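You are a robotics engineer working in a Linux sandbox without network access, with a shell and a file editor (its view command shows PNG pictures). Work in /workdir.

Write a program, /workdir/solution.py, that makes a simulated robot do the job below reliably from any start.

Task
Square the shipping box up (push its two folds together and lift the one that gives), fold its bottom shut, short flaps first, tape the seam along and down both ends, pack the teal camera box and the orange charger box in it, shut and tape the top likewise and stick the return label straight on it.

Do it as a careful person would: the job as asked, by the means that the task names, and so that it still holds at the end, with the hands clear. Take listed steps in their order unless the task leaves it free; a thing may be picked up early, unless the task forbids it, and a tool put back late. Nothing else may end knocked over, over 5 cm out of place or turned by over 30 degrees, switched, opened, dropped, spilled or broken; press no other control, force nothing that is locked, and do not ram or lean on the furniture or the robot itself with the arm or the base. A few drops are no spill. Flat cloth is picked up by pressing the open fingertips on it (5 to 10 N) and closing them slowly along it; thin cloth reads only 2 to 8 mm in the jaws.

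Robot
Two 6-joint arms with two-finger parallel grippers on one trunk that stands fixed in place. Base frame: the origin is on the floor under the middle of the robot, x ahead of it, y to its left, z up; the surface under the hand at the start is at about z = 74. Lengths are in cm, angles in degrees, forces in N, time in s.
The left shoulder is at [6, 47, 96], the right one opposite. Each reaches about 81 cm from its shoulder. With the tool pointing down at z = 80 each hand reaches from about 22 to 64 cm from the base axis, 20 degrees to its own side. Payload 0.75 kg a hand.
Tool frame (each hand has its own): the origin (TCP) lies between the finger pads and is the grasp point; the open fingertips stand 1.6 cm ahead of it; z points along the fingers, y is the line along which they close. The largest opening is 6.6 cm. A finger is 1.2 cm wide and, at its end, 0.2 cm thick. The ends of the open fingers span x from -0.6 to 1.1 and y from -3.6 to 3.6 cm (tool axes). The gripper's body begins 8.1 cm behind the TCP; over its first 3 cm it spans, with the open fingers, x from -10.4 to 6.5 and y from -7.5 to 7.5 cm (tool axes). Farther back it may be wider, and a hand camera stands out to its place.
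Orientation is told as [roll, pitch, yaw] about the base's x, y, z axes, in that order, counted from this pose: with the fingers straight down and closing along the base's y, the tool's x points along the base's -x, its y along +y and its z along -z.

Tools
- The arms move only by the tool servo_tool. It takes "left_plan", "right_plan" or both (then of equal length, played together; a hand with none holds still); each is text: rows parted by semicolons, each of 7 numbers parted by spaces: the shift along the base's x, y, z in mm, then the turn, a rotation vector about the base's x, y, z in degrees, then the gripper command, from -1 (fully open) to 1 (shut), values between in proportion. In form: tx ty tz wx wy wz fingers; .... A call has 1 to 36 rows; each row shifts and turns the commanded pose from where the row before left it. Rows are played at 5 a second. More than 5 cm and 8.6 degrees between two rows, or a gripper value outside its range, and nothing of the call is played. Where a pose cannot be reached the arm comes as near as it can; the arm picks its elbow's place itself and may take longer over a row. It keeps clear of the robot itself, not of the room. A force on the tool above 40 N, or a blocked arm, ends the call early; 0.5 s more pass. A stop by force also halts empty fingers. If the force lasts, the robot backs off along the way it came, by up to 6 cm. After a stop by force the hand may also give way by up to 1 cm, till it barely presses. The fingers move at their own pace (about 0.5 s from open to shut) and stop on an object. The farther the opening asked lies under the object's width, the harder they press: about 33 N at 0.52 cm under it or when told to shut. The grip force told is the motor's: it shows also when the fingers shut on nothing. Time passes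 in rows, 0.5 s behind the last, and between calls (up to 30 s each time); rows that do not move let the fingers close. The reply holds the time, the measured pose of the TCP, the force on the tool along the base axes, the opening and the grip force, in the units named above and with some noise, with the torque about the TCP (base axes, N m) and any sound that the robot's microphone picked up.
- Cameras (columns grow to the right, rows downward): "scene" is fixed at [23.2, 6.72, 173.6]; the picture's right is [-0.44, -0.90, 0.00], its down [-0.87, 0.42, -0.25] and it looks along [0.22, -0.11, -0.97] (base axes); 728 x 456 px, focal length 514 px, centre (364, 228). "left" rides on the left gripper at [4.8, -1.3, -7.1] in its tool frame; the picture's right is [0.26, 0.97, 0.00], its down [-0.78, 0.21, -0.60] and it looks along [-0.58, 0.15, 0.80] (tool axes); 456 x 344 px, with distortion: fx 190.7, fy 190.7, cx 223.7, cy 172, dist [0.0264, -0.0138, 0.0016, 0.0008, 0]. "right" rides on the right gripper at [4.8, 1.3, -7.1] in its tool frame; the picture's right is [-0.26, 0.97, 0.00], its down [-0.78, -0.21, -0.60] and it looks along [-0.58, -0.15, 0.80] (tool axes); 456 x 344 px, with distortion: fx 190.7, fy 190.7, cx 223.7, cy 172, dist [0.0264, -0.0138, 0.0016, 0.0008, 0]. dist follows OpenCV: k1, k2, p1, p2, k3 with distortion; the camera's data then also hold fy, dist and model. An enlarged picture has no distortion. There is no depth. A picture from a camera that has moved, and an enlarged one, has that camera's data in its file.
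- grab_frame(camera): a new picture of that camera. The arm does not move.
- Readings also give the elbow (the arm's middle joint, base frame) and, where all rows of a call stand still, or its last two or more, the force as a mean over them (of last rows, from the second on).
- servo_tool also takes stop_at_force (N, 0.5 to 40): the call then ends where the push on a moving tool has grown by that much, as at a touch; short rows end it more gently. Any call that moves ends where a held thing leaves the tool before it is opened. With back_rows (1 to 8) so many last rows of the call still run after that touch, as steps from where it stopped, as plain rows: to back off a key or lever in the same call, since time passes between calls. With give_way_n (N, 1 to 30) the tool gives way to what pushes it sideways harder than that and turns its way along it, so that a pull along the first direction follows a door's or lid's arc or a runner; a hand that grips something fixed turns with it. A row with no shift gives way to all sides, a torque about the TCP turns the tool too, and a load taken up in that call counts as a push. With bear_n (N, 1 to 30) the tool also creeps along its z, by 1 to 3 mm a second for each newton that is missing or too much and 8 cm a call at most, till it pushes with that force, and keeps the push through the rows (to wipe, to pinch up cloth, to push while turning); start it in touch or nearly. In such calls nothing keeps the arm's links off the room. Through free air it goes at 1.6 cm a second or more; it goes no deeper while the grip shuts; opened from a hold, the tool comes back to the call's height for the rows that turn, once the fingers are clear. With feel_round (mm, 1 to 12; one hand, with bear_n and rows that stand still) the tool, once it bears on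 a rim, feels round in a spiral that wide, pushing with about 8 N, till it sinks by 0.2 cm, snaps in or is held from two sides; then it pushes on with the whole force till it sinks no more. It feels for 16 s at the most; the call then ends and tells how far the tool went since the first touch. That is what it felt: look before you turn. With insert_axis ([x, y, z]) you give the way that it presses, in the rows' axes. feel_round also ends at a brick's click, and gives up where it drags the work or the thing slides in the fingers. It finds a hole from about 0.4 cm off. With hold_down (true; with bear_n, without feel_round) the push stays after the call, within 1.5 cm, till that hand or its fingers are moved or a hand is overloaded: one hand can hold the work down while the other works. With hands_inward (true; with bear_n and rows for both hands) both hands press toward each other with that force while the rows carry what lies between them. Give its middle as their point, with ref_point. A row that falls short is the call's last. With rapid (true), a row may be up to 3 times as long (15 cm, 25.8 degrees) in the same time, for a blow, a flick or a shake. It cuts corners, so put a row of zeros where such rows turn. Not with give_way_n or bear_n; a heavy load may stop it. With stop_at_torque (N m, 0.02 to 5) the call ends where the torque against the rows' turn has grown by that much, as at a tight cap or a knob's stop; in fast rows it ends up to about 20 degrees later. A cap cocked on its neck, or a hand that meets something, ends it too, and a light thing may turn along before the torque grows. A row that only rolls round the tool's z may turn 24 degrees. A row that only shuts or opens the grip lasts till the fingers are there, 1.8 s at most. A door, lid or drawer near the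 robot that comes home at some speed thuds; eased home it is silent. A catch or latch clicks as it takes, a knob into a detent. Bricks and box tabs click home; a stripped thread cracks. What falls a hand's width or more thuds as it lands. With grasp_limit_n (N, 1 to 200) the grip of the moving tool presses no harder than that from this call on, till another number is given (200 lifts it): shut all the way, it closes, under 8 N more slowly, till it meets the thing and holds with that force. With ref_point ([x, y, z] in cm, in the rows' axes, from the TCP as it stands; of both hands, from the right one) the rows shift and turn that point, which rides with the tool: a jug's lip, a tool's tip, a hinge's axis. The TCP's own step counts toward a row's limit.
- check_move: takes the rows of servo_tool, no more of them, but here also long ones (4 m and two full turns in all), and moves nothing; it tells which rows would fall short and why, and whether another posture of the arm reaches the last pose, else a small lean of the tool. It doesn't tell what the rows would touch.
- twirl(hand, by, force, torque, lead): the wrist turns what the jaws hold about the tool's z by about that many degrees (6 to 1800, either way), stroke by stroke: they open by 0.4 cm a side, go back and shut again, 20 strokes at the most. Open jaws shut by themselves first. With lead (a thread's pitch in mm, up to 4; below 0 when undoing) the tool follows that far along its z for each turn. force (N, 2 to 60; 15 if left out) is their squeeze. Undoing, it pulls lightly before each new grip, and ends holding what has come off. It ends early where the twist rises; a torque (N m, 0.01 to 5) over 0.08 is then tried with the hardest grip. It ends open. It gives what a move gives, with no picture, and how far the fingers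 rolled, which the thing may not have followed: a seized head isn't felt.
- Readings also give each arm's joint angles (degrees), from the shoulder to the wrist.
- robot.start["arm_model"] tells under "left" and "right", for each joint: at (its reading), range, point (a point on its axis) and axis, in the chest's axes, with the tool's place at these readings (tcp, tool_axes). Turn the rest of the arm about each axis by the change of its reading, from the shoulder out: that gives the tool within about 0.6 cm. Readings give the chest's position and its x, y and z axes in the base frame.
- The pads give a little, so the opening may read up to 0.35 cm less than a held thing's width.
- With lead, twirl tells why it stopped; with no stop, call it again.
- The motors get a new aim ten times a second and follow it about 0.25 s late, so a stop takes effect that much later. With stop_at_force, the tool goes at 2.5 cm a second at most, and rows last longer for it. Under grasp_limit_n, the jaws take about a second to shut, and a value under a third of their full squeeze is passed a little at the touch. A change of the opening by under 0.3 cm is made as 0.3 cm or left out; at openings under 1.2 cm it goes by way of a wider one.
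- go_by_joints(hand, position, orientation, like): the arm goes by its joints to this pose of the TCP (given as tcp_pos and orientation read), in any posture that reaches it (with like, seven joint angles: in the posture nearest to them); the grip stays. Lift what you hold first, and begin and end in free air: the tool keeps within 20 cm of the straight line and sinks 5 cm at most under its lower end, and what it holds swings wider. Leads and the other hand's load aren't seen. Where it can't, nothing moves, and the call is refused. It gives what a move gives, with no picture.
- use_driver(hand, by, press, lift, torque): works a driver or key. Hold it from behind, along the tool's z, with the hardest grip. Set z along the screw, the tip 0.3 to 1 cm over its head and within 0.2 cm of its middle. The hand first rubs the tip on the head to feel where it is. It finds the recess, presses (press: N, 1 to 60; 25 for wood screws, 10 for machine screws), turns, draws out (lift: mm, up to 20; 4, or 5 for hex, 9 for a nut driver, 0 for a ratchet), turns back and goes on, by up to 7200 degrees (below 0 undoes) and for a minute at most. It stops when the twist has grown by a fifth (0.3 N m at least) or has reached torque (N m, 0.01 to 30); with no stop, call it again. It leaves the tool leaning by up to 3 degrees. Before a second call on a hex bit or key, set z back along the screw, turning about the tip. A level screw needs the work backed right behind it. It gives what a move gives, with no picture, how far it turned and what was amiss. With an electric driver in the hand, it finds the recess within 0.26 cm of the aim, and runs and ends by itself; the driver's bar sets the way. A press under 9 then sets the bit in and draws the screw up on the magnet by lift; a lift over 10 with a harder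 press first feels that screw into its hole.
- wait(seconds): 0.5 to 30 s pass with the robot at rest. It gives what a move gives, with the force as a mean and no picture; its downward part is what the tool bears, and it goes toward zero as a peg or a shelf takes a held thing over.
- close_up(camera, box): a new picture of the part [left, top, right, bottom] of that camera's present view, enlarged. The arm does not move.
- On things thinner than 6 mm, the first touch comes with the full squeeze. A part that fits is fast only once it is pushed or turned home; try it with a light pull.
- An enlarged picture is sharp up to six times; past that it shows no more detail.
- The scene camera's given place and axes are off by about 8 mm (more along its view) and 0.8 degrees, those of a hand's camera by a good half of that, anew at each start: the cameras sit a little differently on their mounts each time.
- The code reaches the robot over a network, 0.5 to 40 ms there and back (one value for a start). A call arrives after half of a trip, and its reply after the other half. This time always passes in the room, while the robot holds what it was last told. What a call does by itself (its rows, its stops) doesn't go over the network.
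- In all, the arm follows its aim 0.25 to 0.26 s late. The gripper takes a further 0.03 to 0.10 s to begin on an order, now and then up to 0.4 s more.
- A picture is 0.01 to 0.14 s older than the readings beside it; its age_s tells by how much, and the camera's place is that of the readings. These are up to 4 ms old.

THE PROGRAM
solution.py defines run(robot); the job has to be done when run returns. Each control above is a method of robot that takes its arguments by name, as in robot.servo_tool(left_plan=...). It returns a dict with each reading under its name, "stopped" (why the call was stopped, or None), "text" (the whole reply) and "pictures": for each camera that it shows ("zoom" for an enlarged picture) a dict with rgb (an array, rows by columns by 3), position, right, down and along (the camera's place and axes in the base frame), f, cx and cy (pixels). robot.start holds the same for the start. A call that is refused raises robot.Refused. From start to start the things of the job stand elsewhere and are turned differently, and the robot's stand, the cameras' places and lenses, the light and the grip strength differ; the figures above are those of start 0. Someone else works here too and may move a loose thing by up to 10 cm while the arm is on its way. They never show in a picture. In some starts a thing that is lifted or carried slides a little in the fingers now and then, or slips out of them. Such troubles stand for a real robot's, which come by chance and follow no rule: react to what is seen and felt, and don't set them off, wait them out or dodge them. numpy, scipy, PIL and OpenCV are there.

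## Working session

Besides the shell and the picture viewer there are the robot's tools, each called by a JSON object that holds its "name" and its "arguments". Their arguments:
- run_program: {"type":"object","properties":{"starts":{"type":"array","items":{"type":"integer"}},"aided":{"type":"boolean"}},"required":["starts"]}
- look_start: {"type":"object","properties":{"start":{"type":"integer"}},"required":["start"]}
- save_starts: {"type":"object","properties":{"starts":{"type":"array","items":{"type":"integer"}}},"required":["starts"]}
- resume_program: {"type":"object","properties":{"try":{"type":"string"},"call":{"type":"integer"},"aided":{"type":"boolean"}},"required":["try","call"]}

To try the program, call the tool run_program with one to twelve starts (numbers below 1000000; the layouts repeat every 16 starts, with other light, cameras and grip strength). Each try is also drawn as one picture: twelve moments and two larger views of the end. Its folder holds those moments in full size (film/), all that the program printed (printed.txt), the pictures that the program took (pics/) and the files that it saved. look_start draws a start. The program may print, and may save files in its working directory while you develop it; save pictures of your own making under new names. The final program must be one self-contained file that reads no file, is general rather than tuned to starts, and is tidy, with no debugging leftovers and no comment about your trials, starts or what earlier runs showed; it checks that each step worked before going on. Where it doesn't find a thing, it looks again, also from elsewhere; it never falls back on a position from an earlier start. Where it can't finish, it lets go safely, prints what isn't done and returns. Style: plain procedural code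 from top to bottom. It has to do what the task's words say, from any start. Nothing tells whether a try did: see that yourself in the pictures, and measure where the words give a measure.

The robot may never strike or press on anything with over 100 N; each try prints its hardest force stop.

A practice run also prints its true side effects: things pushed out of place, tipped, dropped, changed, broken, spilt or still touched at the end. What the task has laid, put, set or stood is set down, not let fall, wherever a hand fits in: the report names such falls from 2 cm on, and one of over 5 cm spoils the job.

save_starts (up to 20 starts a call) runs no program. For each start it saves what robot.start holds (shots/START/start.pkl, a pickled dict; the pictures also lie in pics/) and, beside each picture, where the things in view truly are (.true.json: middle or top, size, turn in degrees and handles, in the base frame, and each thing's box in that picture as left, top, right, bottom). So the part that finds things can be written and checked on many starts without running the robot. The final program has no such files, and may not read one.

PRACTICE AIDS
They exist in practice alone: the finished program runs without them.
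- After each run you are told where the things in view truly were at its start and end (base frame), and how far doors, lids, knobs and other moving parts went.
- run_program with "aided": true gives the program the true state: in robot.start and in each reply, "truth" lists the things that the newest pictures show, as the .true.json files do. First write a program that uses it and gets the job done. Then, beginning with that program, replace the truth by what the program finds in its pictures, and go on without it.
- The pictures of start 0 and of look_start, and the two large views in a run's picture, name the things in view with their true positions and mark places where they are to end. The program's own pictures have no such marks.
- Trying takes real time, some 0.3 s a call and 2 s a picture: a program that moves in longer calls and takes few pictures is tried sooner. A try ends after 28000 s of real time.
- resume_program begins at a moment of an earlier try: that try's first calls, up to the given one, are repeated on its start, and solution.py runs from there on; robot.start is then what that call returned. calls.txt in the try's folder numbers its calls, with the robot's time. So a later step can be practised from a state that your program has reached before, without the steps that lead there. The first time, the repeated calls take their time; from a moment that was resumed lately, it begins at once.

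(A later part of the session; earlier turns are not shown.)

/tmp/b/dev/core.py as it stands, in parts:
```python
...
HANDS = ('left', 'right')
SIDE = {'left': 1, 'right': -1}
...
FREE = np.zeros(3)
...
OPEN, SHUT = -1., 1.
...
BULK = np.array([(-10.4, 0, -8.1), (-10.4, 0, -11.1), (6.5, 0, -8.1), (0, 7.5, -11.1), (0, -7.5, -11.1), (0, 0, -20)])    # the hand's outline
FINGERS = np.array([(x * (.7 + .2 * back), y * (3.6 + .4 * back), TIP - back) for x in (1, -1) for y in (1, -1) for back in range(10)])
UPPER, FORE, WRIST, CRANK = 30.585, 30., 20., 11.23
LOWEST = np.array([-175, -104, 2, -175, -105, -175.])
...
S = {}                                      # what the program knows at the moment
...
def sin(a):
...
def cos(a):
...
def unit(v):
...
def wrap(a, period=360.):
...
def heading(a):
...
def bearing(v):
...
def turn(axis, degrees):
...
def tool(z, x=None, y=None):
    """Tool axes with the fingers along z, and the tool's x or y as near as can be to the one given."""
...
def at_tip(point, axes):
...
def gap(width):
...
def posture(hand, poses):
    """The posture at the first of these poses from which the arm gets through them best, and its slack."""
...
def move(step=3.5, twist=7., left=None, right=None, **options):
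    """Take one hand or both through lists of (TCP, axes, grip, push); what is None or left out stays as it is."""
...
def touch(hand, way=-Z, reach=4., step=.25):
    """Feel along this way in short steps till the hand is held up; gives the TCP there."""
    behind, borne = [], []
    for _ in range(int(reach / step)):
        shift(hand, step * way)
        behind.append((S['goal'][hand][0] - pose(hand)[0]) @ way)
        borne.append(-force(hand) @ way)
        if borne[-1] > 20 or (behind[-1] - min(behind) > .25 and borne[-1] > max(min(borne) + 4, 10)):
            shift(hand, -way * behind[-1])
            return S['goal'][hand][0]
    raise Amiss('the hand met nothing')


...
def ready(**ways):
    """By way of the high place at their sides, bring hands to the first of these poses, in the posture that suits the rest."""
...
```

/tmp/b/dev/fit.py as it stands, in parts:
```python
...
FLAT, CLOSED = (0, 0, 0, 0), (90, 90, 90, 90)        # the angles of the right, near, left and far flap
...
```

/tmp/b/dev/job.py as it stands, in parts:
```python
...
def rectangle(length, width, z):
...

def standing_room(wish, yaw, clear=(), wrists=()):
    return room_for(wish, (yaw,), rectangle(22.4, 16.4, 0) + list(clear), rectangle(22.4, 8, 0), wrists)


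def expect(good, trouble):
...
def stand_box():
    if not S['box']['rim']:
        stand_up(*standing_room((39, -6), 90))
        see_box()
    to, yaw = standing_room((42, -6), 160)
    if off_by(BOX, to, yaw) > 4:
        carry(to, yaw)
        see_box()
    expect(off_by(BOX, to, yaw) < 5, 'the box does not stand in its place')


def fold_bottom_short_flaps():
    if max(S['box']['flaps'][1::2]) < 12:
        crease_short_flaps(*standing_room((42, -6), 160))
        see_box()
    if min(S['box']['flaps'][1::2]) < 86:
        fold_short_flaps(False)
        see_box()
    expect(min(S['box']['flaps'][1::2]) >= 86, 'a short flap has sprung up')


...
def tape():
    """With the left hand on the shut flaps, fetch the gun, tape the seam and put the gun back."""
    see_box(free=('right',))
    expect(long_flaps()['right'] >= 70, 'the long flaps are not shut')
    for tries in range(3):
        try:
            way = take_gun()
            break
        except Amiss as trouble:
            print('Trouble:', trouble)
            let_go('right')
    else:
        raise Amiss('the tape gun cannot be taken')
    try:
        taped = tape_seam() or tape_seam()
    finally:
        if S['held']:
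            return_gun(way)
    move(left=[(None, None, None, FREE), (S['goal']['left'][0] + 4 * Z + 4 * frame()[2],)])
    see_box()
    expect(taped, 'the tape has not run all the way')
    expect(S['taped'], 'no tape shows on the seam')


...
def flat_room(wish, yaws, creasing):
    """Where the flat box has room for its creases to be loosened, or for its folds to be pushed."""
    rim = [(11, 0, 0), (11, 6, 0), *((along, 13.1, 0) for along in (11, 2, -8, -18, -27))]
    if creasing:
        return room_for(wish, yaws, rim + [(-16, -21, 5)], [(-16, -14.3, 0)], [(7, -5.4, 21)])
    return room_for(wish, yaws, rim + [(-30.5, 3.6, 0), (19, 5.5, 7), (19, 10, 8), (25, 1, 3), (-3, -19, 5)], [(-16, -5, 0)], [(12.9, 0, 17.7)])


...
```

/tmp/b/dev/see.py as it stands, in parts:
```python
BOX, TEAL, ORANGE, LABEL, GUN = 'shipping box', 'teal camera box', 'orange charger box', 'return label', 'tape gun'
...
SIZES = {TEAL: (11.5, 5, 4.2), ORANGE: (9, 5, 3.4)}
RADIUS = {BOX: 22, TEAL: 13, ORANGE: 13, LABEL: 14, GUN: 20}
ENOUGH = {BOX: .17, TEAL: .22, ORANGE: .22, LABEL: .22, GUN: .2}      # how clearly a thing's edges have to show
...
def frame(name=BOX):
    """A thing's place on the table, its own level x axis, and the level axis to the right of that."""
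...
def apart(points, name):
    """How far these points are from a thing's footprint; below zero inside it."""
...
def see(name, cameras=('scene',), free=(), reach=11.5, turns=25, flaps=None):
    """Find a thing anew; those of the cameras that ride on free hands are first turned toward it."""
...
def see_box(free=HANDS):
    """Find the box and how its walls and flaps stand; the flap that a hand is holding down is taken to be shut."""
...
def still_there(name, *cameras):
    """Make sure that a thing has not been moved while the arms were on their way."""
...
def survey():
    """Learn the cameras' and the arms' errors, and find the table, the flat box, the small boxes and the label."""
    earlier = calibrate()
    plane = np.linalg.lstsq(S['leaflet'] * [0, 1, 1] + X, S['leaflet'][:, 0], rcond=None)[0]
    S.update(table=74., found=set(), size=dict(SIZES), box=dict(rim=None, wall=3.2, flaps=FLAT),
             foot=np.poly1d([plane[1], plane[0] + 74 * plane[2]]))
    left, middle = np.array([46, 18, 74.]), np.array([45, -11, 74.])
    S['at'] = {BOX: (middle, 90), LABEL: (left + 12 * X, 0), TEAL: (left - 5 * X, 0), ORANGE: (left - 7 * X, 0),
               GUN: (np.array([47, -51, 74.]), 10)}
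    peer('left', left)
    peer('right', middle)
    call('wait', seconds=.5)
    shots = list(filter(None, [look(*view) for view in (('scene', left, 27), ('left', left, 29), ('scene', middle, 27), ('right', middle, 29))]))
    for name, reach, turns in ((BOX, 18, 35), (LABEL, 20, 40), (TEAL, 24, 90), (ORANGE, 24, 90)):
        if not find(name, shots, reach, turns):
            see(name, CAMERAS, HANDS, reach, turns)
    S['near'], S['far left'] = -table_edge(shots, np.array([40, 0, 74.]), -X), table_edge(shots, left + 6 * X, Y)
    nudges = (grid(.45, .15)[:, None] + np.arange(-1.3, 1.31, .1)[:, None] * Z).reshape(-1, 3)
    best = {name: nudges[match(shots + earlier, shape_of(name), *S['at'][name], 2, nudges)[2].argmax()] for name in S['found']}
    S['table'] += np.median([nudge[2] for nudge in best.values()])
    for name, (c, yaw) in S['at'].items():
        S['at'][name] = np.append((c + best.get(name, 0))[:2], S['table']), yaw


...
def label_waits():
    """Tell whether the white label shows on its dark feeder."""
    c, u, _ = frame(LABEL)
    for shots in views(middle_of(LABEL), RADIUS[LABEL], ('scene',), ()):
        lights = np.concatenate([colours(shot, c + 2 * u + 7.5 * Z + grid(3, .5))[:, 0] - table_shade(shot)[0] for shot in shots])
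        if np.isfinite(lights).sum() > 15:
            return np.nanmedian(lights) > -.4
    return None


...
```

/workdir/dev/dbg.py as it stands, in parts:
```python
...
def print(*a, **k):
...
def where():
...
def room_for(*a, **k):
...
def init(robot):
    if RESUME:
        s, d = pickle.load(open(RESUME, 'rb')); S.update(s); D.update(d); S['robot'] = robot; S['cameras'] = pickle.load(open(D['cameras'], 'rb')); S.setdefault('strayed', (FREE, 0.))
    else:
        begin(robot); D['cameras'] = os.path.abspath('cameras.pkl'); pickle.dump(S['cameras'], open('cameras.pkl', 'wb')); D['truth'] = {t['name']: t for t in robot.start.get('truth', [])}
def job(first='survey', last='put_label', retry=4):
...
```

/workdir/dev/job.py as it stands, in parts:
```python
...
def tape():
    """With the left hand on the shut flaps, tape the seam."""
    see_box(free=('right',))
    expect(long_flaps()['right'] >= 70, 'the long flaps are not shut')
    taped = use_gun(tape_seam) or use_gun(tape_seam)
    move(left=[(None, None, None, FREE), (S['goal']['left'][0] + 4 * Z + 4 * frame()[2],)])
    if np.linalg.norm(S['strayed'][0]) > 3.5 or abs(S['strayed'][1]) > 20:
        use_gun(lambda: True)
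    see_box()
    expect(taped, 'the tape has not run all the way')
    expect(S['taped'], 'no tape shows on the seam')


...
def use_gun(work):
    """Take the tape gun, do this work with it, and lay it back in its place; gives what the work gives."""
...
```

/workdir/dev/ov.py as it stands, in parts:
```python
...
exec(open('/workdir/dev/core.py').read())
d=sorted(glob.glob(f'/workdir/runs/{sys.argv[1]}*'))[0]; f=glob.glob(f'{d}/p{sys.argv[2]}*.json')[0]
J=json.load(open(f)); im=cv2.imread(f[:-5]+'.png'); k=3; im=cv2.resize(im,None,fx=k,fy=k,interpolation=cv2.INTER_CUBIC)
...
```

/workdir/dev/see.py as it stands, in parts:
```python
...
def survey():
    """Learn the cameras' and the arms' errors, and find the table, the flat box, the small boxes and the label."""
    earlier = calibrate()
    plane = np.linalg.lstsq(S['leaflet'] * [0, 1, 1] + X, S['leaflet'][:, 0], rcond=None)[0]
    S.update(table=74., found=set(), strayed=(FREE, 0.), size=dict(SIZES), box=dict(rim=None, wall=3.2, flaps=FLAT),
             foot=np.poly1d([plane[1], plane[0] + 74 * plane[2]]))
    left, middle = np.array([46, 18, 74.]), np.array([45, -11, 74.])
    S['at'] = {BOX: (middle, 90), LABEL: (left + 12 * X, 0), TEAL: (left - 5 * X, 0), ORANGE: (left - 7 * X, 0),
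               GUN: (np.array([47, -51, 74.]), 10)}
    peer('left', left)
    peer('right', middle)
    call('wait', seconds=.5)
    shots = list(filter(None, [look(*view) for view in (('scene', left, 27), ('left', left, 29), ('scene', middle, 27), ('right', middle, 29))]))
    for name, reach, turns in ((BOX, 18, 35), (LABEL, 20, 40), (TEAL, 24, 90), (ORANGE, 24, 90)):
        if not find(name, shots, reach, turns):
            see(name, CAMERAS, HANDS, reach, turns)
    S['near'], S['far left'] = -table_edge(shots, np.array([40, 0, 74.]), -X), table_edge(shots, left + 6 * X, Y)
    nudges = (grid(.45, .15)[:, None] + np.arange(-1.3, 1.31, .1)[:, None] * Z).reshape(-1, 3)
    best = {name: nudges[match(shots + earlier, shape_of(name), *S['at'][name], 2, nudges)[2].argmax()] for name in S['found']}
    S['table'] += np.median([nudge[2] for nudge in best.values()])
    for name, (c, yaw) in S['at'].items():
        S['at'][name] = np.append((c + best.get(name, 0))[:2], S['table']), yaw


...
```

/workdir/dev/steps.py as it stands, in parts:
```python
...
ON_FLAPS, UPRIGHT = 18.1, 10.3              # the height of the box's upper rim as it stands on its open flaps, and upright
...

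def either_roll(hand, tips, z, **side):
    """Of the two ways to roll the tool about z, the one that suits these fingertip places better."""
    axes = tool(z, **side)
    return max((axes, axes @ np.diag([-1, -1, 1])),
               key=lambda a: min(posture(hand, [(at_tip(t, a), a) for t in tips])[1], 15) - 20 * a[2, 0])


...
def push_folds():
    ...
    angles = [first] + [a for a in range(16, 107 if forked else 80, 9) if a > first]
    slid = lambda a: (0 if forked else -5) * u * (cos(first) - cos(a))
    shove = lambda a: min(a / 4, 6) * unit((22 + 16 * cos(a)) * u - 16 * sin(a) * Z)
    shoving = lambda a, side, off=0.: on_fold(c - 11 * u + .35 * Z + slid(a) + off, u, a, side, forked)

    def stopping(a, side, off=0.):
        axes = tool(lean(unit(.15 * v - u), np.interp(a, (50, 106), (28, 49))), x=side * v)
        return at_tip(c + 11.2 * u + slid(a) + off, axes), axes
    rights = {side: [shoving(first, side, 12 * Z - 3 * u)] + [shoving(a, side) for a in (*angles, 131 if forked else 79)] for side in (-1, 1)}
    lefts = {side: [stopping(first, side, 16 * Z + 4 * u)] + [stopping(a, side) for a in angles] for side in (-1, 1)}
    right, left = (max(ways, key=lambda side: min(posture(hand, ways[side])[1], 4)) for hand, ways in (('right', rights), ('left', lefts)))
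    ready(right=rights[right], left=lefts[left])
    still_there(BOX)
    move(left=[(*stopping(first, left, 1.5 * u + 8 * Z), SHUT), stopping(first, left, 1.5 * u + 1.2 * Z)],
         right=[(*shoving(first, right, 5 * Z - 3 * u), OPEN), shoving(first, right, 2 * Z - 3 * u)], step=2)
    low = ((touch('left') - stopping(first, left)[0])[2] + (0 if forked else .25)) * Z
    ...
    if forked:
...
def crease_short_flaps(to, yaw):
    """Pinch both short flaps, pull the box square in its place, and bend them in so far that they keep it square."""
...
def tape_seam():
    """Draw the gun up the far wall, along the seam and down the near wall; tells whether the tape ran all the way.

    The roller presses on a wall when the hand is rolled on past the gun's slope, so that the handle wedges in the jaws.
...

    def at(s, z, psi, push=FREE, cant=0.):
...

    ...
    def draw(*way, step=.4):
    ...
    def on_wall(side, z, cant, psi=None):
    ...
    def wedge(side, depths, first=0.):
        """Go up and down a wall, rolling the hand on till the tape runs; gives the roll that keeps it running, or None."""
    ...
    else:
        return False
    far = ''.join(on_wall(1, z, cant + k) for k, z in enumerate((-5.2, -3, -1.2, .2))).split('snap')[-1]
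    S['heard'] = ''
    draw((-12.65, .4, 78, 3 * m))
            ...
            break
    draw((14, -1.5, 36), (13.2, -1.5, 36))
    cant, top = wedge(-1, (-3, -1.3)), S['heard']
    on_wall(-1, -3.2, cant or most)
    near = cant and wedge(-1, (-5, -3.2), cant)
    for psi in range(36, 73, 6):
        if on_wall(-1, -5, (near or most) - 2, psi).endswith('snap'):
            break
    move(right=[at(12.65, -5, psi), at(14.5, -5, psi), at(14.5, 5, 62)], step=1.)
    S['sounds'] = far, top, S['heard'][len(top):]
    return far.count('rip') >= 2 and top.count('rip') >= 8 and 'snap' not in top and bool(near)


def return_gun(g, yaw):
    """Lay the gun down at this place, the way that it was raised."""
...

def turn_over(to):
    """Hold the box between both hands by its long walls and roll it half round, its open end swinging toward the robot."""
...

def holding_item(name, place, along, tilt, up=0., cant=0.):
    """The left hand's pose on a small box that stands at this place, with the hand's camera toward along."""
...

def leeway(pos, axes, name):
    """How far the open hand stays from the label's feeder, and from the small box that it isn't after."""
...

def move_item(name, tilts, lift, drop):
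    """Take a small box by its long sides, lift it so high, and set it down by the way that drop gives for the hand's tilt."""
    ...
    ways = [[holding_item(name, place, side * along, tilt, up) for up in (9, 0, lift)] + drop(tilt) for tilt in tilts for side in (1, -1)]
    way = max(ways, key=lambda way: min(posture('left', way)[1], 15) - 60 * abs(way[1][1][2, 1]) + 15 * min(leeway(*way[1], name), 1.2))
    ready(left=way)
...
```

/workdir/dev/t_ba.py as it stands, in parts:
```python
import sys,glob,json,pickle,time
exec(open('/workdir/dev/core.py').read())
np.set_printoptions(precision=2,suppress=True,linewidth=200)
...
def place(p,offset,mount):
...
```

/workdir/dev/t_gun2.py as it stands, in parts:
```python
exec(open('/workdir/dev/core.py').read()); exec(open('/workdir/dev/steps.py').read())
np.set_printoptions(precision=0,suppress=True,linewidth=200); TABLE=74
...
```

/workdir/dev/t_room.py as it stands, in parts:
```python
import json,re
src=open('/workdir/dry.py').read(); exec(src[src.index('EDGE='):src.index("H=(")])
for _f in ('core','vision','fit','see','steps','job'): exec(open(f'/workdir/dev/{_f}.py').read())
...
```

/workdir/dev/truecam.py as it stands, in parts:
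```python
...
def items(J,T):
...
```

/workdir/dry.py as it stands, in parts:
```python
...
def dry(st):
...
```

View /workdir/pics/m.png

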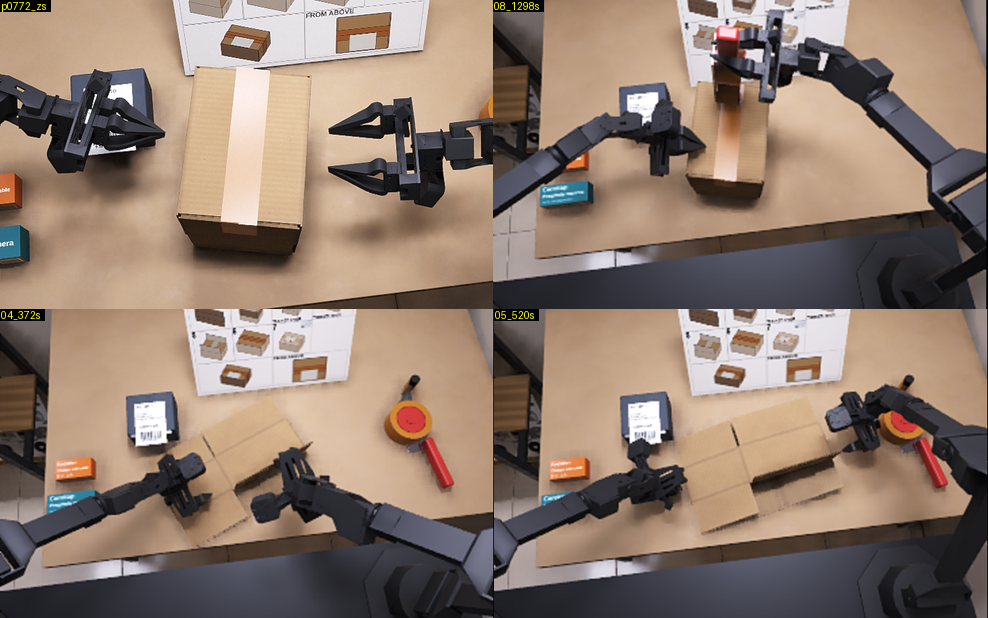

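```bash
cd /workdir && python3 - <<'E'
p='/workdir/dev/steps.py'; s=open(p).read()
a=s.index('def turn_over'); b=s.index('def holding_item')
s=s[:a]+'''def leeway(pos, axes, *things):
    """How far the open hand stays from these things."""
    points = pos + OUTLINE @ axes.T
    return min(np.maximum(apart(points, name), points[:, 2] - S['table'] - HEIGHTS[name]).min() for name in things)


def turn_over(to, yaw):
    """Hold the box between both hands by its long walls and roll it half round, its open end swinging toward the robot."""
    c, u, _ = frame()
    corners = np.array([side * 11.2 * u + z * Z for side in (1, -1) for z in (-11.5, 6.8)])

    def holding(hand, roll, a, out=0., up=0.):
        part, tilt = min(a / 120, 1), np.interp(a, (0, 180), (13, -13))
        v, height = heading(bearing(u) + wrap(yaw - bearing(u)) * part - 90), -(corners @ turn(np.cross(u, Z), a)[2]).min()
        axes = turn(v, a + roll) @ tool(-SIDE[hand] * v * cos(tilt) - Z * sin(tilt), x=Z)
        return at_tip(c + (to - c) * part + (height + up) * Z + SIDE[hand] * (8.2 + out) * v, axes), axes

    def way(hand, roll):
        return ([holding(hand, roll, 0, *off) for off in ((3, 8), (2, 0), (1, 0), (0, 0))] + [holding(hand, roll, a, 0, .8) for a in range(0, 181, 10)]
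                + [holding(hand, roll, 180, *off) for off in ((0, -.7), (1.5, 0), (2, 6), (7, 14))])
    ways = {hand: max((way(hand, roll) for roll in (20, 30, 40)),
                      key=lambda way: min(posture(hand, way)[1], 5) + 5 * min(2.5, *(leeway(*place, LABEL) for place in way))) for hand in HANDS}
    ready(**ways)
    still_there(BOX)
    move(**{hand: [(*way[1], OPEN), way[2]] for hand, way in ways.items()}, step=2)
    move(**{hand: [way[3], (None, None, None, -10 * SIDE[hand] * frame()[2])] for hand, way in ways.items()}, step=.4)
    for k in (4, 9, 14, 19):
        move(**{hand: [(*place, None, 10 * unit(place[1][:, 2] * [1, 1, 0])) for place in way[k:min(k + 5, 23)]] for hand, way in ways.items()},
             step=1.2, twist=5)
    S['at'][BOX], S['box'] = (to, yaw), dict(rim=UPRIGHT, wall=90, flaps=FLAT)
    move(**{hand: way[23:24] for hand, way in ways.items()}, step=.4)
    move(**{hand: [(None, None, None, FREE), *way[24:]] for hand, way in ways.items()}, step=1.2)


'''+s[b:]
a=s.index('def leeway(pos, axes, name)'); b=s.index('def move_item')
s=s[:a]+s[b:]
s=s.replace("15 * min(leeway(*way[1], name), 1.2))","15 * min(leeway(*way[1], *(HEIGHTS.keys() - {name})), 1.2))")
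open(p,'w').write(s)
p='/workdir/dev/core.py'; s=open(p).read()
s=s.replace("UPPER, FORE,","OUTLINE = np.vstack([FINGERS, BULK, [(x, side * y, z) for x, y in ((-10.4, 2.5), (-6, 2.5), (-2, 7.5), (2, 7.5))\n                                     for side in (1, -1) for z in (-8.1, -11.1)]])\nUPPER, FORE,",1)
open(p,'w').write(s)
p='/workdir/dev/see.py'; s=open(p).read()
s=s.replace("RADIUS = {","HEIGHTS = {TEAL: 4.2, ORANGE: 3.4, LABEL: 7.6}\nRADIUS = {",1)
s=s.replace("return np.nanmedian(lights) > -.4","return bool(np.nanmedian(lights) > -.4)")
open(p,'w').write(s)
E
python3 dev/sub.py job <<'E'
def turn_upright():
    if S['box']['rim'] > UPRIGHT:
        clear = [(-8.5, 17, 4), (-8.5, 22, 4), (-2, 22, 5), (13, 0, 0)]
        turn_over(*room_for((38, -8), (178, 182), rectangle(22.4, 16.4, 0) + clear, rectangle(22.4, 8, 0)))
        see_box()
E
python3 build.py dev/once.py; ./d 0 2 8 9 13 3 | sed 's/\[0\] tape [TF][a-z]*[^g]*grip 30//g'
```

```text
 0 t=1204      slide_flat/ slide_flat/  
 2 t=1193      slide_flat/ slide_flat/ spread_long_flaps: left fast -61.2 
 8 t=1211      slide_flat/ slide_flat/ crack_walls: L other arm 1.6;  
 9 t=1185      slide_flat/ slide_flat/ crack_walls: R other arm 1.7; crack_walls: L other arm 1.3; push_folds: R gun 0.0; turn_over: L label 0.5; spread_long_flaps/pinch_long_flaps: L other arm 1.4; spread_long_flaps/pinch_long_flaps: R other arm 1.6; spread_long_flaps: right fast -54.2 
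 13 t=1179      slide_flat/drag_flat: left LIMIT1 -4.3; slide_flat/ slide_flat/ crack_walls: R table 0.8; push_folds: L table 0.2 
 3 t=1138      slide_flat/ crack_walls: R table 0.8;  
```

```bash
cd /workdir && ./t 117_start25 290 298 lr | cut -c1-200; grep -h "\[297\]" runs/117_start25/log.txt | cut -c1-250; echo; ./t 117_start2/ 170 178 lr | cut -c1-200;  grep -h "\[177\]" runs/117_start2/log.txt | cut -c1-250; echo;  ./t 117_start1/ 358 367 lr | cut -c1-200;  grep -h "\[366\]" runs/117_start1/log.txt | cut -c1-250
```

```text
292 swing:1147 |L p=33.4 26.8 115.2 e=0.1 0.1 -0.4 F=1 1 0 w=6.56 |R p=40.8 -30.6 115.9 e=-0.2 -0.1 0.1 F=-1 -0 -1 w=0.0  ||40.6 -12.2 74.2 y-89 t0 bK=-87
293 swing:1147 |L p=44.4 31.3 118.0 e=0.1 -0.1 -0.3 F=1 1 2 w=6.56  
294 ready:1147 |L p=39.4 4.5 91.6 e=-0.1 0.1 -0.0 F=-9 9 -1 w=6.56 |R p=41.0 -41.8 88.1 e=0.0 -0.2 -0.1 F=1 1 3 w=0.0  ||40.6 -12.2 74.2 y-89 t0 bK=-87 wL=12
295 trim:1147  
297 push_folds:1149 |L p=39.8 2.0 76.8 e=0.2 0.0 -0.1 F=6 -7 -8 w=0.0 |R p=42.2 -41.2 80.7 e=1.2 0.4 2.5 F=-2 -0 3 w=6.56  
298 let_go:374 |L p=40.1 3.8 90.9 e=0.7 -0.5 1.7 F=1 -0 -8 w=0.0 |R p=42.1 -43.1 93.7 e=0.1 -0.1 0.3 F=-0 1 -7 w=6.56  
[297] >> stopped in row 9 (right hand): the force on the tool passed its limit at 40 N (the readings are from after the stop); the commanded pose is now the me @ push_folds:1149

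[177] >> stopped in row 1 (right hand): the force on the tool passed its limit at 42 N (the readings are from after the stop); the commanded pose is now the me @ bend_back_flap/touch:1079

[366] >> stopped in row 9 (right hand): the force on the tool passed its limit at 40 N (the readings are from after the stop); the commanded pose is now the me @ fold_short_flaps:1254Traceback (most recent call last):
  File "/workdir/./t", line 6, in <module>
    for l in open(d+'/data.jsonl'):
             ~~~~^^^^^^^^^^^^^^^^^
NotADirectoryError: [Errno 20] Not a directory: '/workdir/runs/117_start2/calls.txt/data.jsonl'
Traceback (most recent call last):
  File "/workdir/./t", line 6, in <module>
    for l in open(d+'/data.jsonl'):
             ~~~~^^^^^^^^^^^^^^^^^
NotADirectoryError: [Errno 20] Not a directory: '/workdir/runs/117_start1/calls.txt/data.jsonl'
```

```bash
cd /workdir && sed -i "s#d=sorted(glob.glob(f'/workdir/runs/{sys.argv\[1\]}\*'))\[0\]#d=sorted(glob.glob(f'/workdir/runs/{sys.argv[1].rstrip(chr(47))}*'))[0]#" t tt; ./t 117_start2 168 178 r | cut -c1-200; echo;  ./t 117_start1 361 367 lr | cut -c1-200; ls runs/117_start25/p029*png runs/117_start1/p036*png;  ls runs/117_start2/p01[67]*png; python3 - <<'E'
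import json
for run,n in (('25',297),('2',177),('1',366)):
    for l in open(f'/workdir/runs/117_start{run}/data.jsonl'):
        j=json.loads(l)
        if j['n'] in (n-1,n): print(run,j['n'],j['r']['right_joint angles'],j['r']['right_orientation'],j['r']['right_elbow'], j['r']['text'].split('\n')[0][200:400])
E
```

```text
168 swing:1077 |R p=50.0 -37.1 128.4 e=-0.5 0.0 -0.0 F=-1 0 0 w=6.6  ||39.7 -11.7 74.2 y-76 t0 wL=2
169 ready:1077 |R p=34.1 -37.9 92.8 e=-0.0 0.3 0.1 F=6 3 1 w=6.6  
170 trim:1077  
171 bend_back_flap:1078 |R p=30.8 -30.9 78.6 e=-0.3 -0.3 -0.2 F=-4 -3 5 w=6.6  
172 touch:1079 |R p=31.0 -30.9 78.4 e=-0.2 -0.2 -0.2 F=-3 -4 7 w=6.6  
173 touch:1079 |R p=31.1 -30.8 78.2 e=-0.1 -0.1 -0.1 F=-2 -4 6 w=6.6  
174 touch:1079 |R p=31.0 -30.8 77.9 e=-0.1 -0.2 -0.2 F=-3 -4 7 w=6.6  
175 touch:1079 |R p=31.0 -30.8 77.7 e=-0.1 -0.2 -0.1 F=-2 -4 6 w=6.6  
176 touch:1079 |R p=31.0 -30.8 77.5 e=-0.2 -0.2 -0.1 F=-9 -6 20 w=6.57  
177 touch:1079 |R p=30.9 -30.8 77.5 e=-0.2 -0.1 0.2 F=-2 -1 2 w=6.54  
178 let_go:374 |R p=30.0 -31.0 79.8 e=2.3 0.6 -9.5 F=6 4 -11 w=6.6  ||39.7 -11.8 74.2 y-76 t0 wL=2

361 trim:1250 |L p=31.9 2.0 103.6 e=-0.3 0.0 -0.1 F=-4 10 -2 w=4.02 |R p=59.2 -9.1 103.5 e=0.1 0.0 -0.1 F=-16 -8 -5 w=4.04  ||42.6 -13.8 87.1 y-21 t90 bK=-87 bL=13 bR=14 tK=2 wL=90
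363 fold_short_flaps:1252 |L p=35.6 1.1 100.1 e=0.6 0.2 0.1 F=-6 9 -1 w=0.0 |R p=56.6 -8.2 100.1 e=0.0 -0.1 0.2 F=-17 -10 -5 w=0.0  
364 fold_short_flaps:1254 |L p=38.4 0.0 98.9 e=0.8 0.1 0.1 F=-7 12 1 w=0.0 |R p=54.5 -7.8 97.9 e=0.2 -0.7 -1.0 F=12 4 3 w=0.0  ||42.5 -13.8 87.1 y-21 t90 bK=-87 bL=33 bR=33 tK=2 wL=90
365 fold_short_flaps:1254 |L p=41.3 -1.1 94.0 e=0.8 0.1 0.2 F=-7 11 2 w=0.0 |R p=52.9 -6.8 96.2 e=1.2 -0.9 2.3 F=13 5 30 w=0.0  ||42.1 -13.6 87.1 y-21 t90 bK=-87 bL=84 bR=58 tK=2 wL=89
366 fold_short_flaps:1254 |L p=41.0 -0.9 90.0 e=2.0 -0.3 1.1 F=12 -18 3 w=0.0 |R p=54.4 -7.6 95.8 e=0.8 -1.2 7.0 F=-14 -12 -2 w=0.0  ||41.4 -13.3 87.1 y-21 t90 bK=-87 bL=121 bR=40 wL=87
367 let_go:374 |L p=40.4 -0.8 99.3 e=0.1 -0.1 -3.6 F=-8 13 -2 w=0.0 |R p=53.1 -8.1 102.6 e=-0.4 0.6 -6.0 F=-9 -7 -3 w=0.0  ||41.0 -13.0 87.1 y-20 t90 bK=-87 bL=63 bR=31 wL=88
runs/117_start1/p0362_zs.png
runs/117_start25/p0290_zl.png
runs/117_start25/p0291_zr.png
runs/117_start25/p0296_zs.png
runs/117_start2/p0166_zs.png
runs/117_start2/p0167_zr.png
25 297 [-1.7, 20.4, 0.0, 119.2, 27.8, 43.1, -123.3] [-4.9, -18.0, 101.5] [21.98, -47.5, 122.0] 
2 176 [47.4, 19.4, 0.0, 156.2, -139.8, 39.2, 86.2] [-42.5, -0.3, 100.1] [16.59, -35.48, 122.29] 
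2 177 [47.7, 19.6, 0.0, 156.4, -139.9, 39.7, 85.7] [-42.8, 0.3, 100.8] [16.59, -35.41, 122.31] 
1 365 [34.8, 48.7, 0.0, 34.6, 16.5, 82.1, 46.9] [21.9, 2.0, -11.9] [27.7, -31.92, 111.31] 
1 366 [37.4, 50.3, 0.0, 31.1, 3.8, 82.3, 51.9] [15.3, -7.0, -15.5] [27.4, -30.71, 110.58] 
```

```bash
cd /workdir && python3 - <<'E'
p='/workdir/dev/core.py'; s=open(p).read()
s=s.replace("""        if borne[-1] > 20 or (behind[-1] - min(behind) > .25 and borne[-1] > max(min(borne) + 4, 10)):""",
"""        hard = borne[-1] > 20 or len(borne) > 2 and borne[-1] > max(borne[-2] + 8, 13)
        if hard or behind[-1] - min(behind) > .25 and borne[-1] > max(min(borne) + 4, 10):""")
open(p,'w').write(s)
p='/workdir/dev/see.py'; s=open(p).read()
s=s.replace("HEIGHTS = {TEAL: 4.2, ORANGE: 3.4, LABEL: 7.6}","HEIGHTS = {TEAL: 4.2, ORANGE: 3.4, LABEL: 7.6, GUN: 5.8}")
open(p,'w').write(s)
p='/workdir/dev/steps.py'; s=open(p).read()
s=s.replace("""    right, left = (max(ways, key=lambda side: min(posture(hand, ways[side])[1], 4)) for hand, ways in (('right', rights), ('left', lefts)))""",
"""    right, left = (max(ways, key=lambda side: merit(hand, ways[side], 4)) for hand, ways in (('right', rights), ('left', lefts)))""")
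s=s.replace("""[shoving(first, side, 12 * Z - 3 * u)] + [shoving(a, side) for a in (*angles, 131 if forked else 79)] for side in (-1, 1)}""",
"""[shoving(first, side, up * Z - 3 * u) for up in (12, 0)] + [shoving(a, side) for a in (*angles, 131 if forked else 79)]
              for side in (-1, 1)}""")
s=s.replace("""    ways = {hand: max((way(hand, roll) for roll in (20, 30, 40)),
                      key=lambda way: min(posture(hand, way)[1], 5) + 5 * min(2.5, *(leeway(*place, LABEL) for place in way))) for hand in HANDS}""",
"""    ways = {hand: max((way(hand, roll) for roll in (20, 30, 40)), key=lambda way: merit(hand, way)) for hand in HANDS}""")
a=s.index('def leeway'); b=s.index('def turn_over')
lee=s[a:b]; s=s[:a]+s[b:]
a=s.index('def either_roll')
s=s[:a]+lee+'''def merit(hand, way, enough=5):
    """How well a hand gets through these poses, by the slack of its joints and by how far it stays from the feeder and the gun."""
    return min(posture(hand, way)[1], enough) + 5 * min(2.5, *(leeway(*place[:2], LABEL, GUN) for place in way))


'''+s[a:]
open(p,'w').write(s)
p='/workdir/dev/job.py'; s=open(p).read()
s=s.replace("""def standing_room(wish, yaw, clear=(), wrists=()):
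    return room_for(wish, (yaw,), rectangle(22.4, 16.4, 0) + list(clear), rectangle(22.4, 8, 0), wrists)
""","""def standing_room(wish, yaw, clear=(), wrists=(), borne=22.4):
    return room_for(wish, (yaw,), rectangle(22.4, 16.4, 0) + list(clear), rectangle(borne, 8, 0), wrists)


def folding_place():
    return standing_room((42, -6), 160, borne=17)
""")
s=s.replace("to, yaw = standing_room((42, -6), 160)","to, yaw = folding_place()").replace("crease_short_flaps(*standing_room((42, -6), 160))","crease_short_flaps(*folding_place())")
open(p,'w').write(s)
E
python3 build.py dev/once.py; V=1 python3 dry.py 9 2 | sed 's/\[0\] tape [TF][a-z]*[^g]*grip 30//g' | cut -c1-900
```

```text
turn_over:1558 L [-6.9 20.1  8. ] 0.5
== 9 t=1188  39.5 -11.5 90 | 42.0 -9.5 90 | 39.5 -11.5 90 | 39.0 -6.0 83 | 41.5 -6.0 160 | 41.5 -6.0 160 | 42.0 -11.0 174 | 34.5 -9.5 178 | 36.0 0.0 180 | 42.0 -11.5 174
  
  
   slide_flat/drag_flat:1888: L table -0.7; slide_flat/let_go:1893: L table -1.0; crack_walls:1118: R other arm 1.7; crack_walls:1121: L other arm 1.5; crack_walls:1122: L other arm 1.5; crack_walls:1123: L other arm 1.3; crack_walls:1127: L other arm 1.6; push_folds:1165: R gun 0.0; push_folds:1168: R gun 0.8; push_folds:1170: L table 0.3; push_folds:1176: L table 0.2; turn_over:1558: L label 0.5; spread_long_flaps/pinch_long_flaps:1373: L other arm 1.4; spread_long_flaps/pinch_long_flaps:1373: R other arm 1.6; spread_long_flaps:1374: right fast -54.2
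== 2 t=1193  40.0 -12.0 96 | 40.0 -12.0 102 | 40.0 -12.0 98 | 39.0 -6.0 83 | 42.0 -6.0 160 | 42.0 -6.0 160 | 42.0 -11.0 174 | 40.5 -14.5 178 | 39.8 -1.5 180 | 44.0 -11.5 174
  
  
   slide_flat/drag_flat:1888: L table -0.7; slide_flat/let_go:1893: L table -0.5; push_folds:1170: L table 0.4; push_folds:1176: L table 0.2; fold_short_flaps:1273: R other arm 2.0; spread_long_flaps:1374: left fast -61.2
```

```bash
cd /workdir && ./tt 117_start24 1 22 42 | cut -c1-170; echo; ./tt 117_start24 4 26 42 | cut -c1-170
```

```text
22 goal 7.7 -0.3 2.0 |at 7.4 -0.1 2.2 |F -7 5 1 tz -0.67 w 1.93 |G 12.2 -0.2 15.2 rip 42.3 -18.2 87.1 y-3 t90
23 goal 9.5 -0.2 2.0 |at 9.4 0.0 2.0 |F -6 6 -0 tz -0.64 w 1.93 |G 15.8 -0.0 14.2 rip 
24 goal 10.1 -0.2 2.0 |at 10.0 0.0 2.1 |F -6 6 -1 tz -0.64 w 1.93 |G 16.4 -0.1 14.2  
25 goal 10.7 -0.3 2.0 |at 10.7 0.0 2.1 |F -5 7 -1 tz -0.60 w 1.93 |G 17.0 -0.2 14.2  
26 goal 11.3 -0.3 2.0 |at 11.2 -0.0 2.0 |F -5 7 -0 tz -0.65 w 1.93 |G 17.6 -0.2 14.2 rip 
27 goal 11.9 -0.3 2.0 |at 11.9 0.1 2.1 |F -5 7 -1 tz -0.63 w 1.93 |G 18.2 -0.2 14.2  
28 goal 12.5 -0.3 2.0 |at 14.1 -0.2 0.5 |F -3 3 -4 tz 0.32 w 1.93 |G 19.5 -0.3 13.1  
29 goal 13.2 -0.2 -1.5 |at 13.7 0.4 -1.3 |F 4 -6 -4 tz 0.55 w 1.93 |G 20.4 0.0 10.6  
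30 goal 12.7 -0.4 -3.0 |at 13.1 0.3 -2.5 |F 5 1 3 tz 1.00 w 1.98 |G 20.0 -0.2 8.9  
31 goal 11.8 -0.5 -0.4 |at 12.2 -0.0 -0.2 |F 1 2 -13 tz 1.05 w 2.09 |G 19.8 -0.3 10.2  
32 goal 11.0 -0.5 -1.1 |at 11.8 0.2 -1.4 |F 3 -0 4 tz 1.23 w 2.16 |G 19.9 -0.1 8.7 rip 
33 goal 10.3 -0.6 -0.4 |at 11.1 0.0 -0.7 |F 3 1 1 tz 1.15 w 2.23 |G 19.7 -0.2 8.7  42.9 -18.2 87.1 y-2 t90
34 goal 10.3 -0.6 -2.2 |at 11.1 -0.0 -2.3 |F 4 0 4 tz 1.12 w 2.23 |G 19.8 -0.2 6.9  
35 goal 9.6 -0.6 0.6 |at 10.5 0.1 -0.1 |F 2 1 -16 tz 1.37 w 2.32 |G 19.7 0.1 8.4  43.0 -18.2 87.1 y-2 t90
36 goal 9.7 -0.6 -1.3 |at 10.5 -0.0 -1.6 |F 3 1 3 tz 1.11 w 2.32 |G 19.8 -0.1 6.9  
37 goal 9.4 -0.6 -1.7 |at 10.1 0.2 -1.7 |F 5 1 -14 tz 1.14 w 2.35 |G 18.7 0.1 7.4  
38 goal 9.0 -0.7 -2.0 |at 9.7 0.1 -1.9 |F 5 1 -15 tz 1.14 w 2.35 |G 17.4 0.0 8.2 snap 
39 goal 14.5 -0.8 5.0 |at 14.3 -0.5 5.4 |F -3 3 -10 tz 0.28 w 1.96 |G 15.8 -0.7 18.9  

26 goal 11.0 0.1 -1.1 |at 10.8 0.0 -0.4 |F 1 0 3 tz 0.90 w 2.35 |G 19.9 -0.2 9.9  41.2 -21.2 87.1 y-12 t90
27 goal 10.2 0.0 1.6 |at 10.5 0.1 1.8 |F 3 2 -14 tz 1.04 w 2.39 |G 20.1 -0.2 11.4  
28 goal 9.5 -0.0 1.0 |at 10.2 0.1 1.1 |F 4 0 2 tz 1.09 w 2.46 |G 20.3 -0.1 10.1 rip 
29 goal 9.0 -0.1 1.7 |at 9.8 -0.0 1.5 |F 4 -0 1 tz 1.29 w 2.51 |G 20.2 -0.2 9.9  
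30 goal 9.0 -0.2 -0.1 |at 9.8 -0.0 -0.2 |F 3 0 3 tz 1.15 w 2.51 |G 20.4 -0.1 8.1 rip 
31 goal 8.8 -0.2 0.2 |at 9.8 -0.1 -0.1 |F 5 1 3 tz 1.31 w 2.53 |G 20.4 -0.1 7.9  
32 goal 8.3 -0.2 -0.2 |at 9.1 0.1 0.1 |F 6 1 -15 tz 1.14 w 2.55 |G 19.3 0.0 8.7  
33 goal 7.8 -0.3 -0.7 |at 8.6 0.0 -0.1 |F 6 2 -15 tz 1.17 w 2.58 |G 17.9 0.0 9.4  
34 goal 7.4 -0.3 -1.2 |at 8.3 0.1 -0.5 |F 6 1 -14 tz 1.07 w 2.58 |G 16.6 0.0 10.1 snap 
35 goal 14.5 -0.3 5.0 |at 14.3 -0.3 5.9 |F -2 2 -12 tz 0.25 w 2.37 |G 16.8 -0.2 19.4  
```

```bash
cd /workdir && cat > /tmp/pre.py <<'E'
_m=merit
def merit(hand,way,enough=5):
    r=_m(hand,way,enough); print('merit',where(),hand,round(posture(hand,way)[1],1),round(min(leeway(*p[:2],LABEL,GUN) for p in way),1)); return r
E
PRE="$(cat /tmp/pre.py)" python3 dry.py 9 8 5 10| grep "merit\|==" | cut -c1-150
```

```text
== 9 t=1188  39.5 -11.5 90 | 42.0 -9.5 90 | 39.5 -11.5 90 | 39.0 -6.0 83 | 41.5 -6.0 160 | 41.5 -6.0 160 | 42.0 -11.0 174 | 34.5 -9.5 178 | 36.0 0.0 1
  merit push_folds:1162 right 30.7 -1.3
  merit push_folds:1162 right 30.7 -1.3
  merit push_folds:1162 left 19.9 2.4
  merit push_folds:1162 left 17.0 3.9
  merit push_folds:1162 right 38.3 2.9
  merit push_folds:1162 right 14.5 2.9
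  merit push_folds:1162 left 18.0 1.9
  merit push_folds:1162 left 14.3 5.6
  merit turn_over:1555 left 17.8 0.2
  merit turn_over:1555 left 16.3 0.4
  merit turn_over:1555 left 14.7 -0.2
  merit turn_over:1555 right 18.5 6.0
  merit turn_over:1555 right 18.5 6.1
  merit turn_over:1555 right 18.4 6.3
== 8 t=1211  39.5 -11.5 96 | 39.0 -12.0 102 | 39.0 -12.5 98 | 36.5 -6.0 83 | 42.0 -6.0 160 | 42.0 -6.0 160 | 42.0 -11.0 174 | 37.0 -8.0 178 | 35.0 1.0
  merit push_folds:1162 right 35.1 3.1
  merit push_folds:1162 right 35.2 0.2
  merit push_folds:1162 left 22.5 2.7
  merit push_folds:1162 left 18.7 6.5
  merit push_folds:1162 right 39.5 5.9
  merit push_folds:1162 right 16.0 5.9
  merit push_folds:1162 left 13.6 2.7
  merit push_folds:1162 left 5.1 6.6
  merit turn_over:1555 left 17.8 1.1
  merit turn_over:1555 left 16.3 -0.1
  merit turn_over:1555 left 14.7 -1.0
  merit turn_over:1555 right 19.8 12.8
  merit turn_over:1555 right 19.7 12.4
  merit turn_over:1555 right 19.4 12.1
== 5 t=1162  43.5 -3.0 96 | 43.5 -3.0 96 | 43.5 -3.0 96 | 39.0 -6.0 83 | 42.0 -6.0 160 | 42.0 -6.0 160 | 42.0 -11.0 174 | 40.0 -8.0 178 | 40.5 1.0 180
  merit push_folds:1162 right 34.5 0.7
  merit push_folds:1162 right 34.5 0.2
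  merit push_folds:1162 left 26.2 5.7
  merit push_folds:1162 left 20.2 10.0
  merit push_folds:1162 right 32.6 2.9
  merit push_folds:1162 right 12.2 2.9
  merit push_folds:1162 left 24.8 6.3
  merit push_folds:1162 left 17.4 10.7
  merit turn_over:1555 left 16.8 8.0
  merit turn_over:1555 left 15.5 8.0
  merit turn_over:1555 left 14.1 7.9
  merit turn_over:1555 right 20.5 4.2
  merit turn_over:1555 right 20.2 4.4
  merit turn_over:1555 right 19.7 4.4
== 10 t=1120  42.5 -3.0 96 | 42.5 -3.0 96 | 42.5 -3.0 96 | 39.0 -6.0 83 | 42.0 -6.0 160 | 42.0 -6.0 160 | 42.0 -11.0 174 | 38.0 -8.0 178 | 36.3 1.0 18
  merit push_folds:1162 right 34.1 1.5
  merit push_folds:1162 right 34.1 0.2
  merit push_folds:1162 left 27.1 6.2
  merit push_folds:1162 left 20.2 11.0
  merit push_folds:1162 right 34.1 2.2
  merit push_folds:1162 right 12.3 2.2
  merit push_folds:1162 left 25.6 7.0
  merit push_folds:1162 left 17.4 12.4
  merit turn_over:1555 left 17.8 8.5
  merit turn_over:1555 left 16.3 8.1
  merit turn_over:1555 left 14.7 7.6
  merit turn_over:1555 right 20.0 4.0
  merit turn_over:1555 right 19.9 2.7
  merit turn_over:1555 right 19.5 2.4
```

```bash
cd /workdir && python3 - <<'E'
p='/workdir/dev/steps.py'; s=open(p).read()
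s=s.replace("""[shoving(first, side, up * Z - 3 * u) for up in (12, 0)] + [shoving(a, side) for a in (*angles, 131 if forked else 79)]
              for side in (-1, 1)}""","""[shoving(first, side, off) for off in (12 * Z - 3 * u, Z - 2 * u)]
              + [shoving(a, side) for a in (*angles, 131 if forked else 79)] for side in (-1, 1)}""")
s=s.replace("""right=[(*shoving(first, right, 5 * Z - 3 * u), OPEN), shoving(first, right, 2 * Z - 3 * u)], step=2)""",
"""right=[(*shoving(first, right, 5 * Z - 3 * u), OPEN if forked else gap(5)), shoving(first, right, 2 * Z - 2 * u)], step=2)""")
a=s.index('def turn_over'); b=s.index('def holding_item')
s=s[:a]+'''def turn_over(to, yaw):
    """Hold the box between both hands by its long walls and roll it half round, its open end swinging toward the robot."""
    c, u, v = frame()
    corners = np.array([side * 11.2 * u + z * Z for side in (1, -1) for z in (-11.5, 6.8)])

    def holding(hand, part, a, out, up):
        across, tilt = heading(bearing(v) + wrap(yaw - bearing(u)) * part), np.interp(a, (0, 180), (13, -13))
        axes = turn(across, a + 20) @ tool(-SIDE[hand] * across * cos(tilt) - Z * sin(tilt), x=Z)
        return at_tip(c + (to - c) * part + (up - (corners @ turn(v, a)[2]).min()) * Z + SIDE[hand] * (8.2 + out) * across, axes), axes

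    def both(places, squeeze=0., **options):
        move(**{hand: [(*holding(hand, *place), OPEN, -squeeze * SIDE[hand] * frame()[2]) for place in places] for hand in HANDS}, **options)
    rolling = [(1, a, 0, .8) for a in range(0, 181, 10)]
    ready(**{hand: [holding(hand, *place) for place in ((0, 0, 2, 8), (0, 0, 0, 0), *rolling)] for hand in HANDS})
    still_there(BOX)
    both([(0, 0, 2, 4), (0, 0, .8, 0)], step=2)
    both([(0, 0, 0, 0)], step=.4)
    both([(0, 0, 0, 0), (0, 0, 0, .8)], 10, step=.4)
    S['at'][BOX] = to, yaw
    for k in range(0, len(rolling), 5):
        both(rolling[k:k + 5], 10, step=1.2, twist=5)
    S['box'] = dict(rim=UPRIGHT, wall=90, flaps=FLAT)
    both([(1, 180, 0, -.7)], 10, step=.4)
    both([(1, 180, *off) for off in ((0, -.7), (1.5, 0), (2, 6), (7, 14))], step=1.2)


'''+s[b:]
a=s.index("    draw((14, -1.5, 36), (13.2, -1.5, 36))"); b=s.index('def return_gun')
s=s[:a]+'''    draw((14, -1.5, 36), (13.2, -1.5, 36))
    cant, top = wedge(-1, (-2.6, -1.2)), S['heard']
    deep = cant and wedge(-1, (-5.2, -2.4), cant)
    for psi in range(36, 73, 6):
        if on_wall(-1, -5.2, (deep or most) - 2, psi).endswith('snap'):
            break
    move(right=[at(12.65, -5.2, psi), at(14.5, -5.2, psi), at(14.5, 5, 62)], step=1.)
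    S['sounds'] = far, top, S['heard'][len(top):]
    whole = far.count('rip') >= 2 and top.count('rip') >= 8 and 'snap' not in top and bool(cant)
    return whole * (1 if deep else .5)


'''+s[b:]
s=s.replace("""along the seam and down the near wall; tells whether the tape ran all the way.
""","""along the seam and down the near wall; gives 1 if the tape ran all the way,
    and a half if only its last centimetres are in doubt.
""").replace("""    else:
        return False
    far =""","""    else:
        return 0
    far =""")
open(p,'w').write(s)
p='/workdir/dev/job.py'; s=open(p).read()
s=s.replace("rim + [(-30.5, 3.6, 0),","rim + [(-30, 3, 0), (-31.5, 5, 4),")
s=s.replace("""    taped = use_gun(tape_seam) or use_gun(tape_seam)
""","""    S['passes'][S['box']['rim']] += use_gun(tape_seam)
""").replace("expect(taped, 'the","expect(S['passes'][S['box']['rim']] >= 1, 'the").replace("""            if S['held']:
                return False""","""            if S['held']:
                return 0""")
open(p,'w').write(s)
p='/workdir/dev/see.py'; s=open(p).read()
s=s.replace("strayed=(FREE, 0.), size=dict(SIZES), box=dict(rim=None, wall=3.2, flaps=FLAT),\n             foot","strayed=(FREE, 0.), size=dict(SIZES), box=dict(rim=None, wall=3.2, flaps=FLAT),\n             passes={ON_FLAPS: 0, UPRIGHT: 0}, foot")
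open(p,'w').write(s)
p='/workdir/dry.py'; s=open(p).read()
s=s.replace("S.update(table=74.,","S.update(passes={18.1:0,10.3:0},table=74.,"); open(p,'w').write(s)
p='/workdir/dev/dbg.py'; s=open(p).read()
s=s.replace("S.setdefault('strayed', (FREE, 0.))","S.setdefault('passes', {ON_FLAPS: 0, UPRIGHT: 0})"); open(p,'w').write(s)
E
sed -i 's/tape \[TF\]\[a-z\]\*/tape [01]/' d; python3 build.py dev/once.py; V=1 python3 dry.py 9 8 0 2| sed 's/\[0\] tape [01][^g]*grip 30//g' | cut -c1-900
```

```text
== 9 t=1191  39.0 -7.0 96 | 42.0 -7.0 90 | 39.5 -10.5 84 | 39.0 -6.0 83 | 41.5 -6.0 160 | 41.5 -6.0 160 | 42.0 -11.0 174 | 34.5 -9.5 178 | 36.0 0.0 180 | 42.0 -11.5 174
  
  
   slide_flat/drag_flat:1888: L table -0.5; slide_flat/let_go:1893: L table -0.9; crack_walls:1118: R other arm 1.7; crack_walls:1121: L other arm 1.6; crack_walls:1122: L other arm 1.6; crack_walls:1123: L other arm 1.5; crack_walls:1127: L other arm 1.5; crack_walls:1129: R other arm 2.0; push_folds:1170: L table 0.3; push_folds:1176: L table 0.2; spread_long_flaps/pinch_long_flaps:1373: L other arm 1.4; spread_long_flaps/pinch_long_flaps:1373: R other arm 1.6; spread_long_flaps:1374: right fast -54.2
== 8 t=1212  39.5 -11.5 96 | 39.0 -12.0 102 | 39.0 -12.5 98 | 36.5 -6.0 83 | 42.0 -6.0 160 | 42.0 -6.0 160 | 42.0 -11.0 174 | 37.0 -8.0 178 | 35.0 1.0 180 | 44.0 -11.5 174
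  
  
   slide_flat/drag_flat:1888: L table -0.7; slide_flat/let_go:1893: L table -0.8; crack_walls:1121: L other arm 1.6; crack_walls:1122: L other arm 1.6; push_folds:1170: L table 0.4; push_folds:1176: L table 0.2; fold_short_flaps:1273: R other arm 2.0
== 0 t=1207  41.5 -8.5 96 | 41.5 -8.5 96 | 41.5 -8.5 96 | 39.0 -6.0 83 | 42.0 -6.0 160 | 42.0 -6.0 160 | 42.0 -11.0 174 | 37.0 -8.5 178 | 36.0 1.0 180 | 44.0 -11.5 174
  
  
   slide_flat/drag_flat:1888: L table -0.4; slide_flat/let_go:1893: L table -1.0; push_folds:1170: L table 0.4; push_folds:1176: L table 0.2; fold_short_flaps:1273: R other arm 2.0
== 2 t=1193  40.0 -12.0 96 | 40.0 -12.0 102 | 40.0 -12.0 98 | 39.0 -6.0 83 | 42.0 -6.0 160 | 42.0 -6.0 160 | 42.0 -11.0 174 | 40.5 -14.5 178 | 39.8 -1.5 180 | 44.0 -11.5 174
  
  
   slide_flat/drag_flat:1888: L table -0.7; slide_flat/let_go:1893: L table -0.5; push_folds:1170: L table 0.4; push_folds:1176: L table 0.2; fold_short_flaps:1273: R other arm 2.0; spread_long_flaps:1374: left fast -61.2
```

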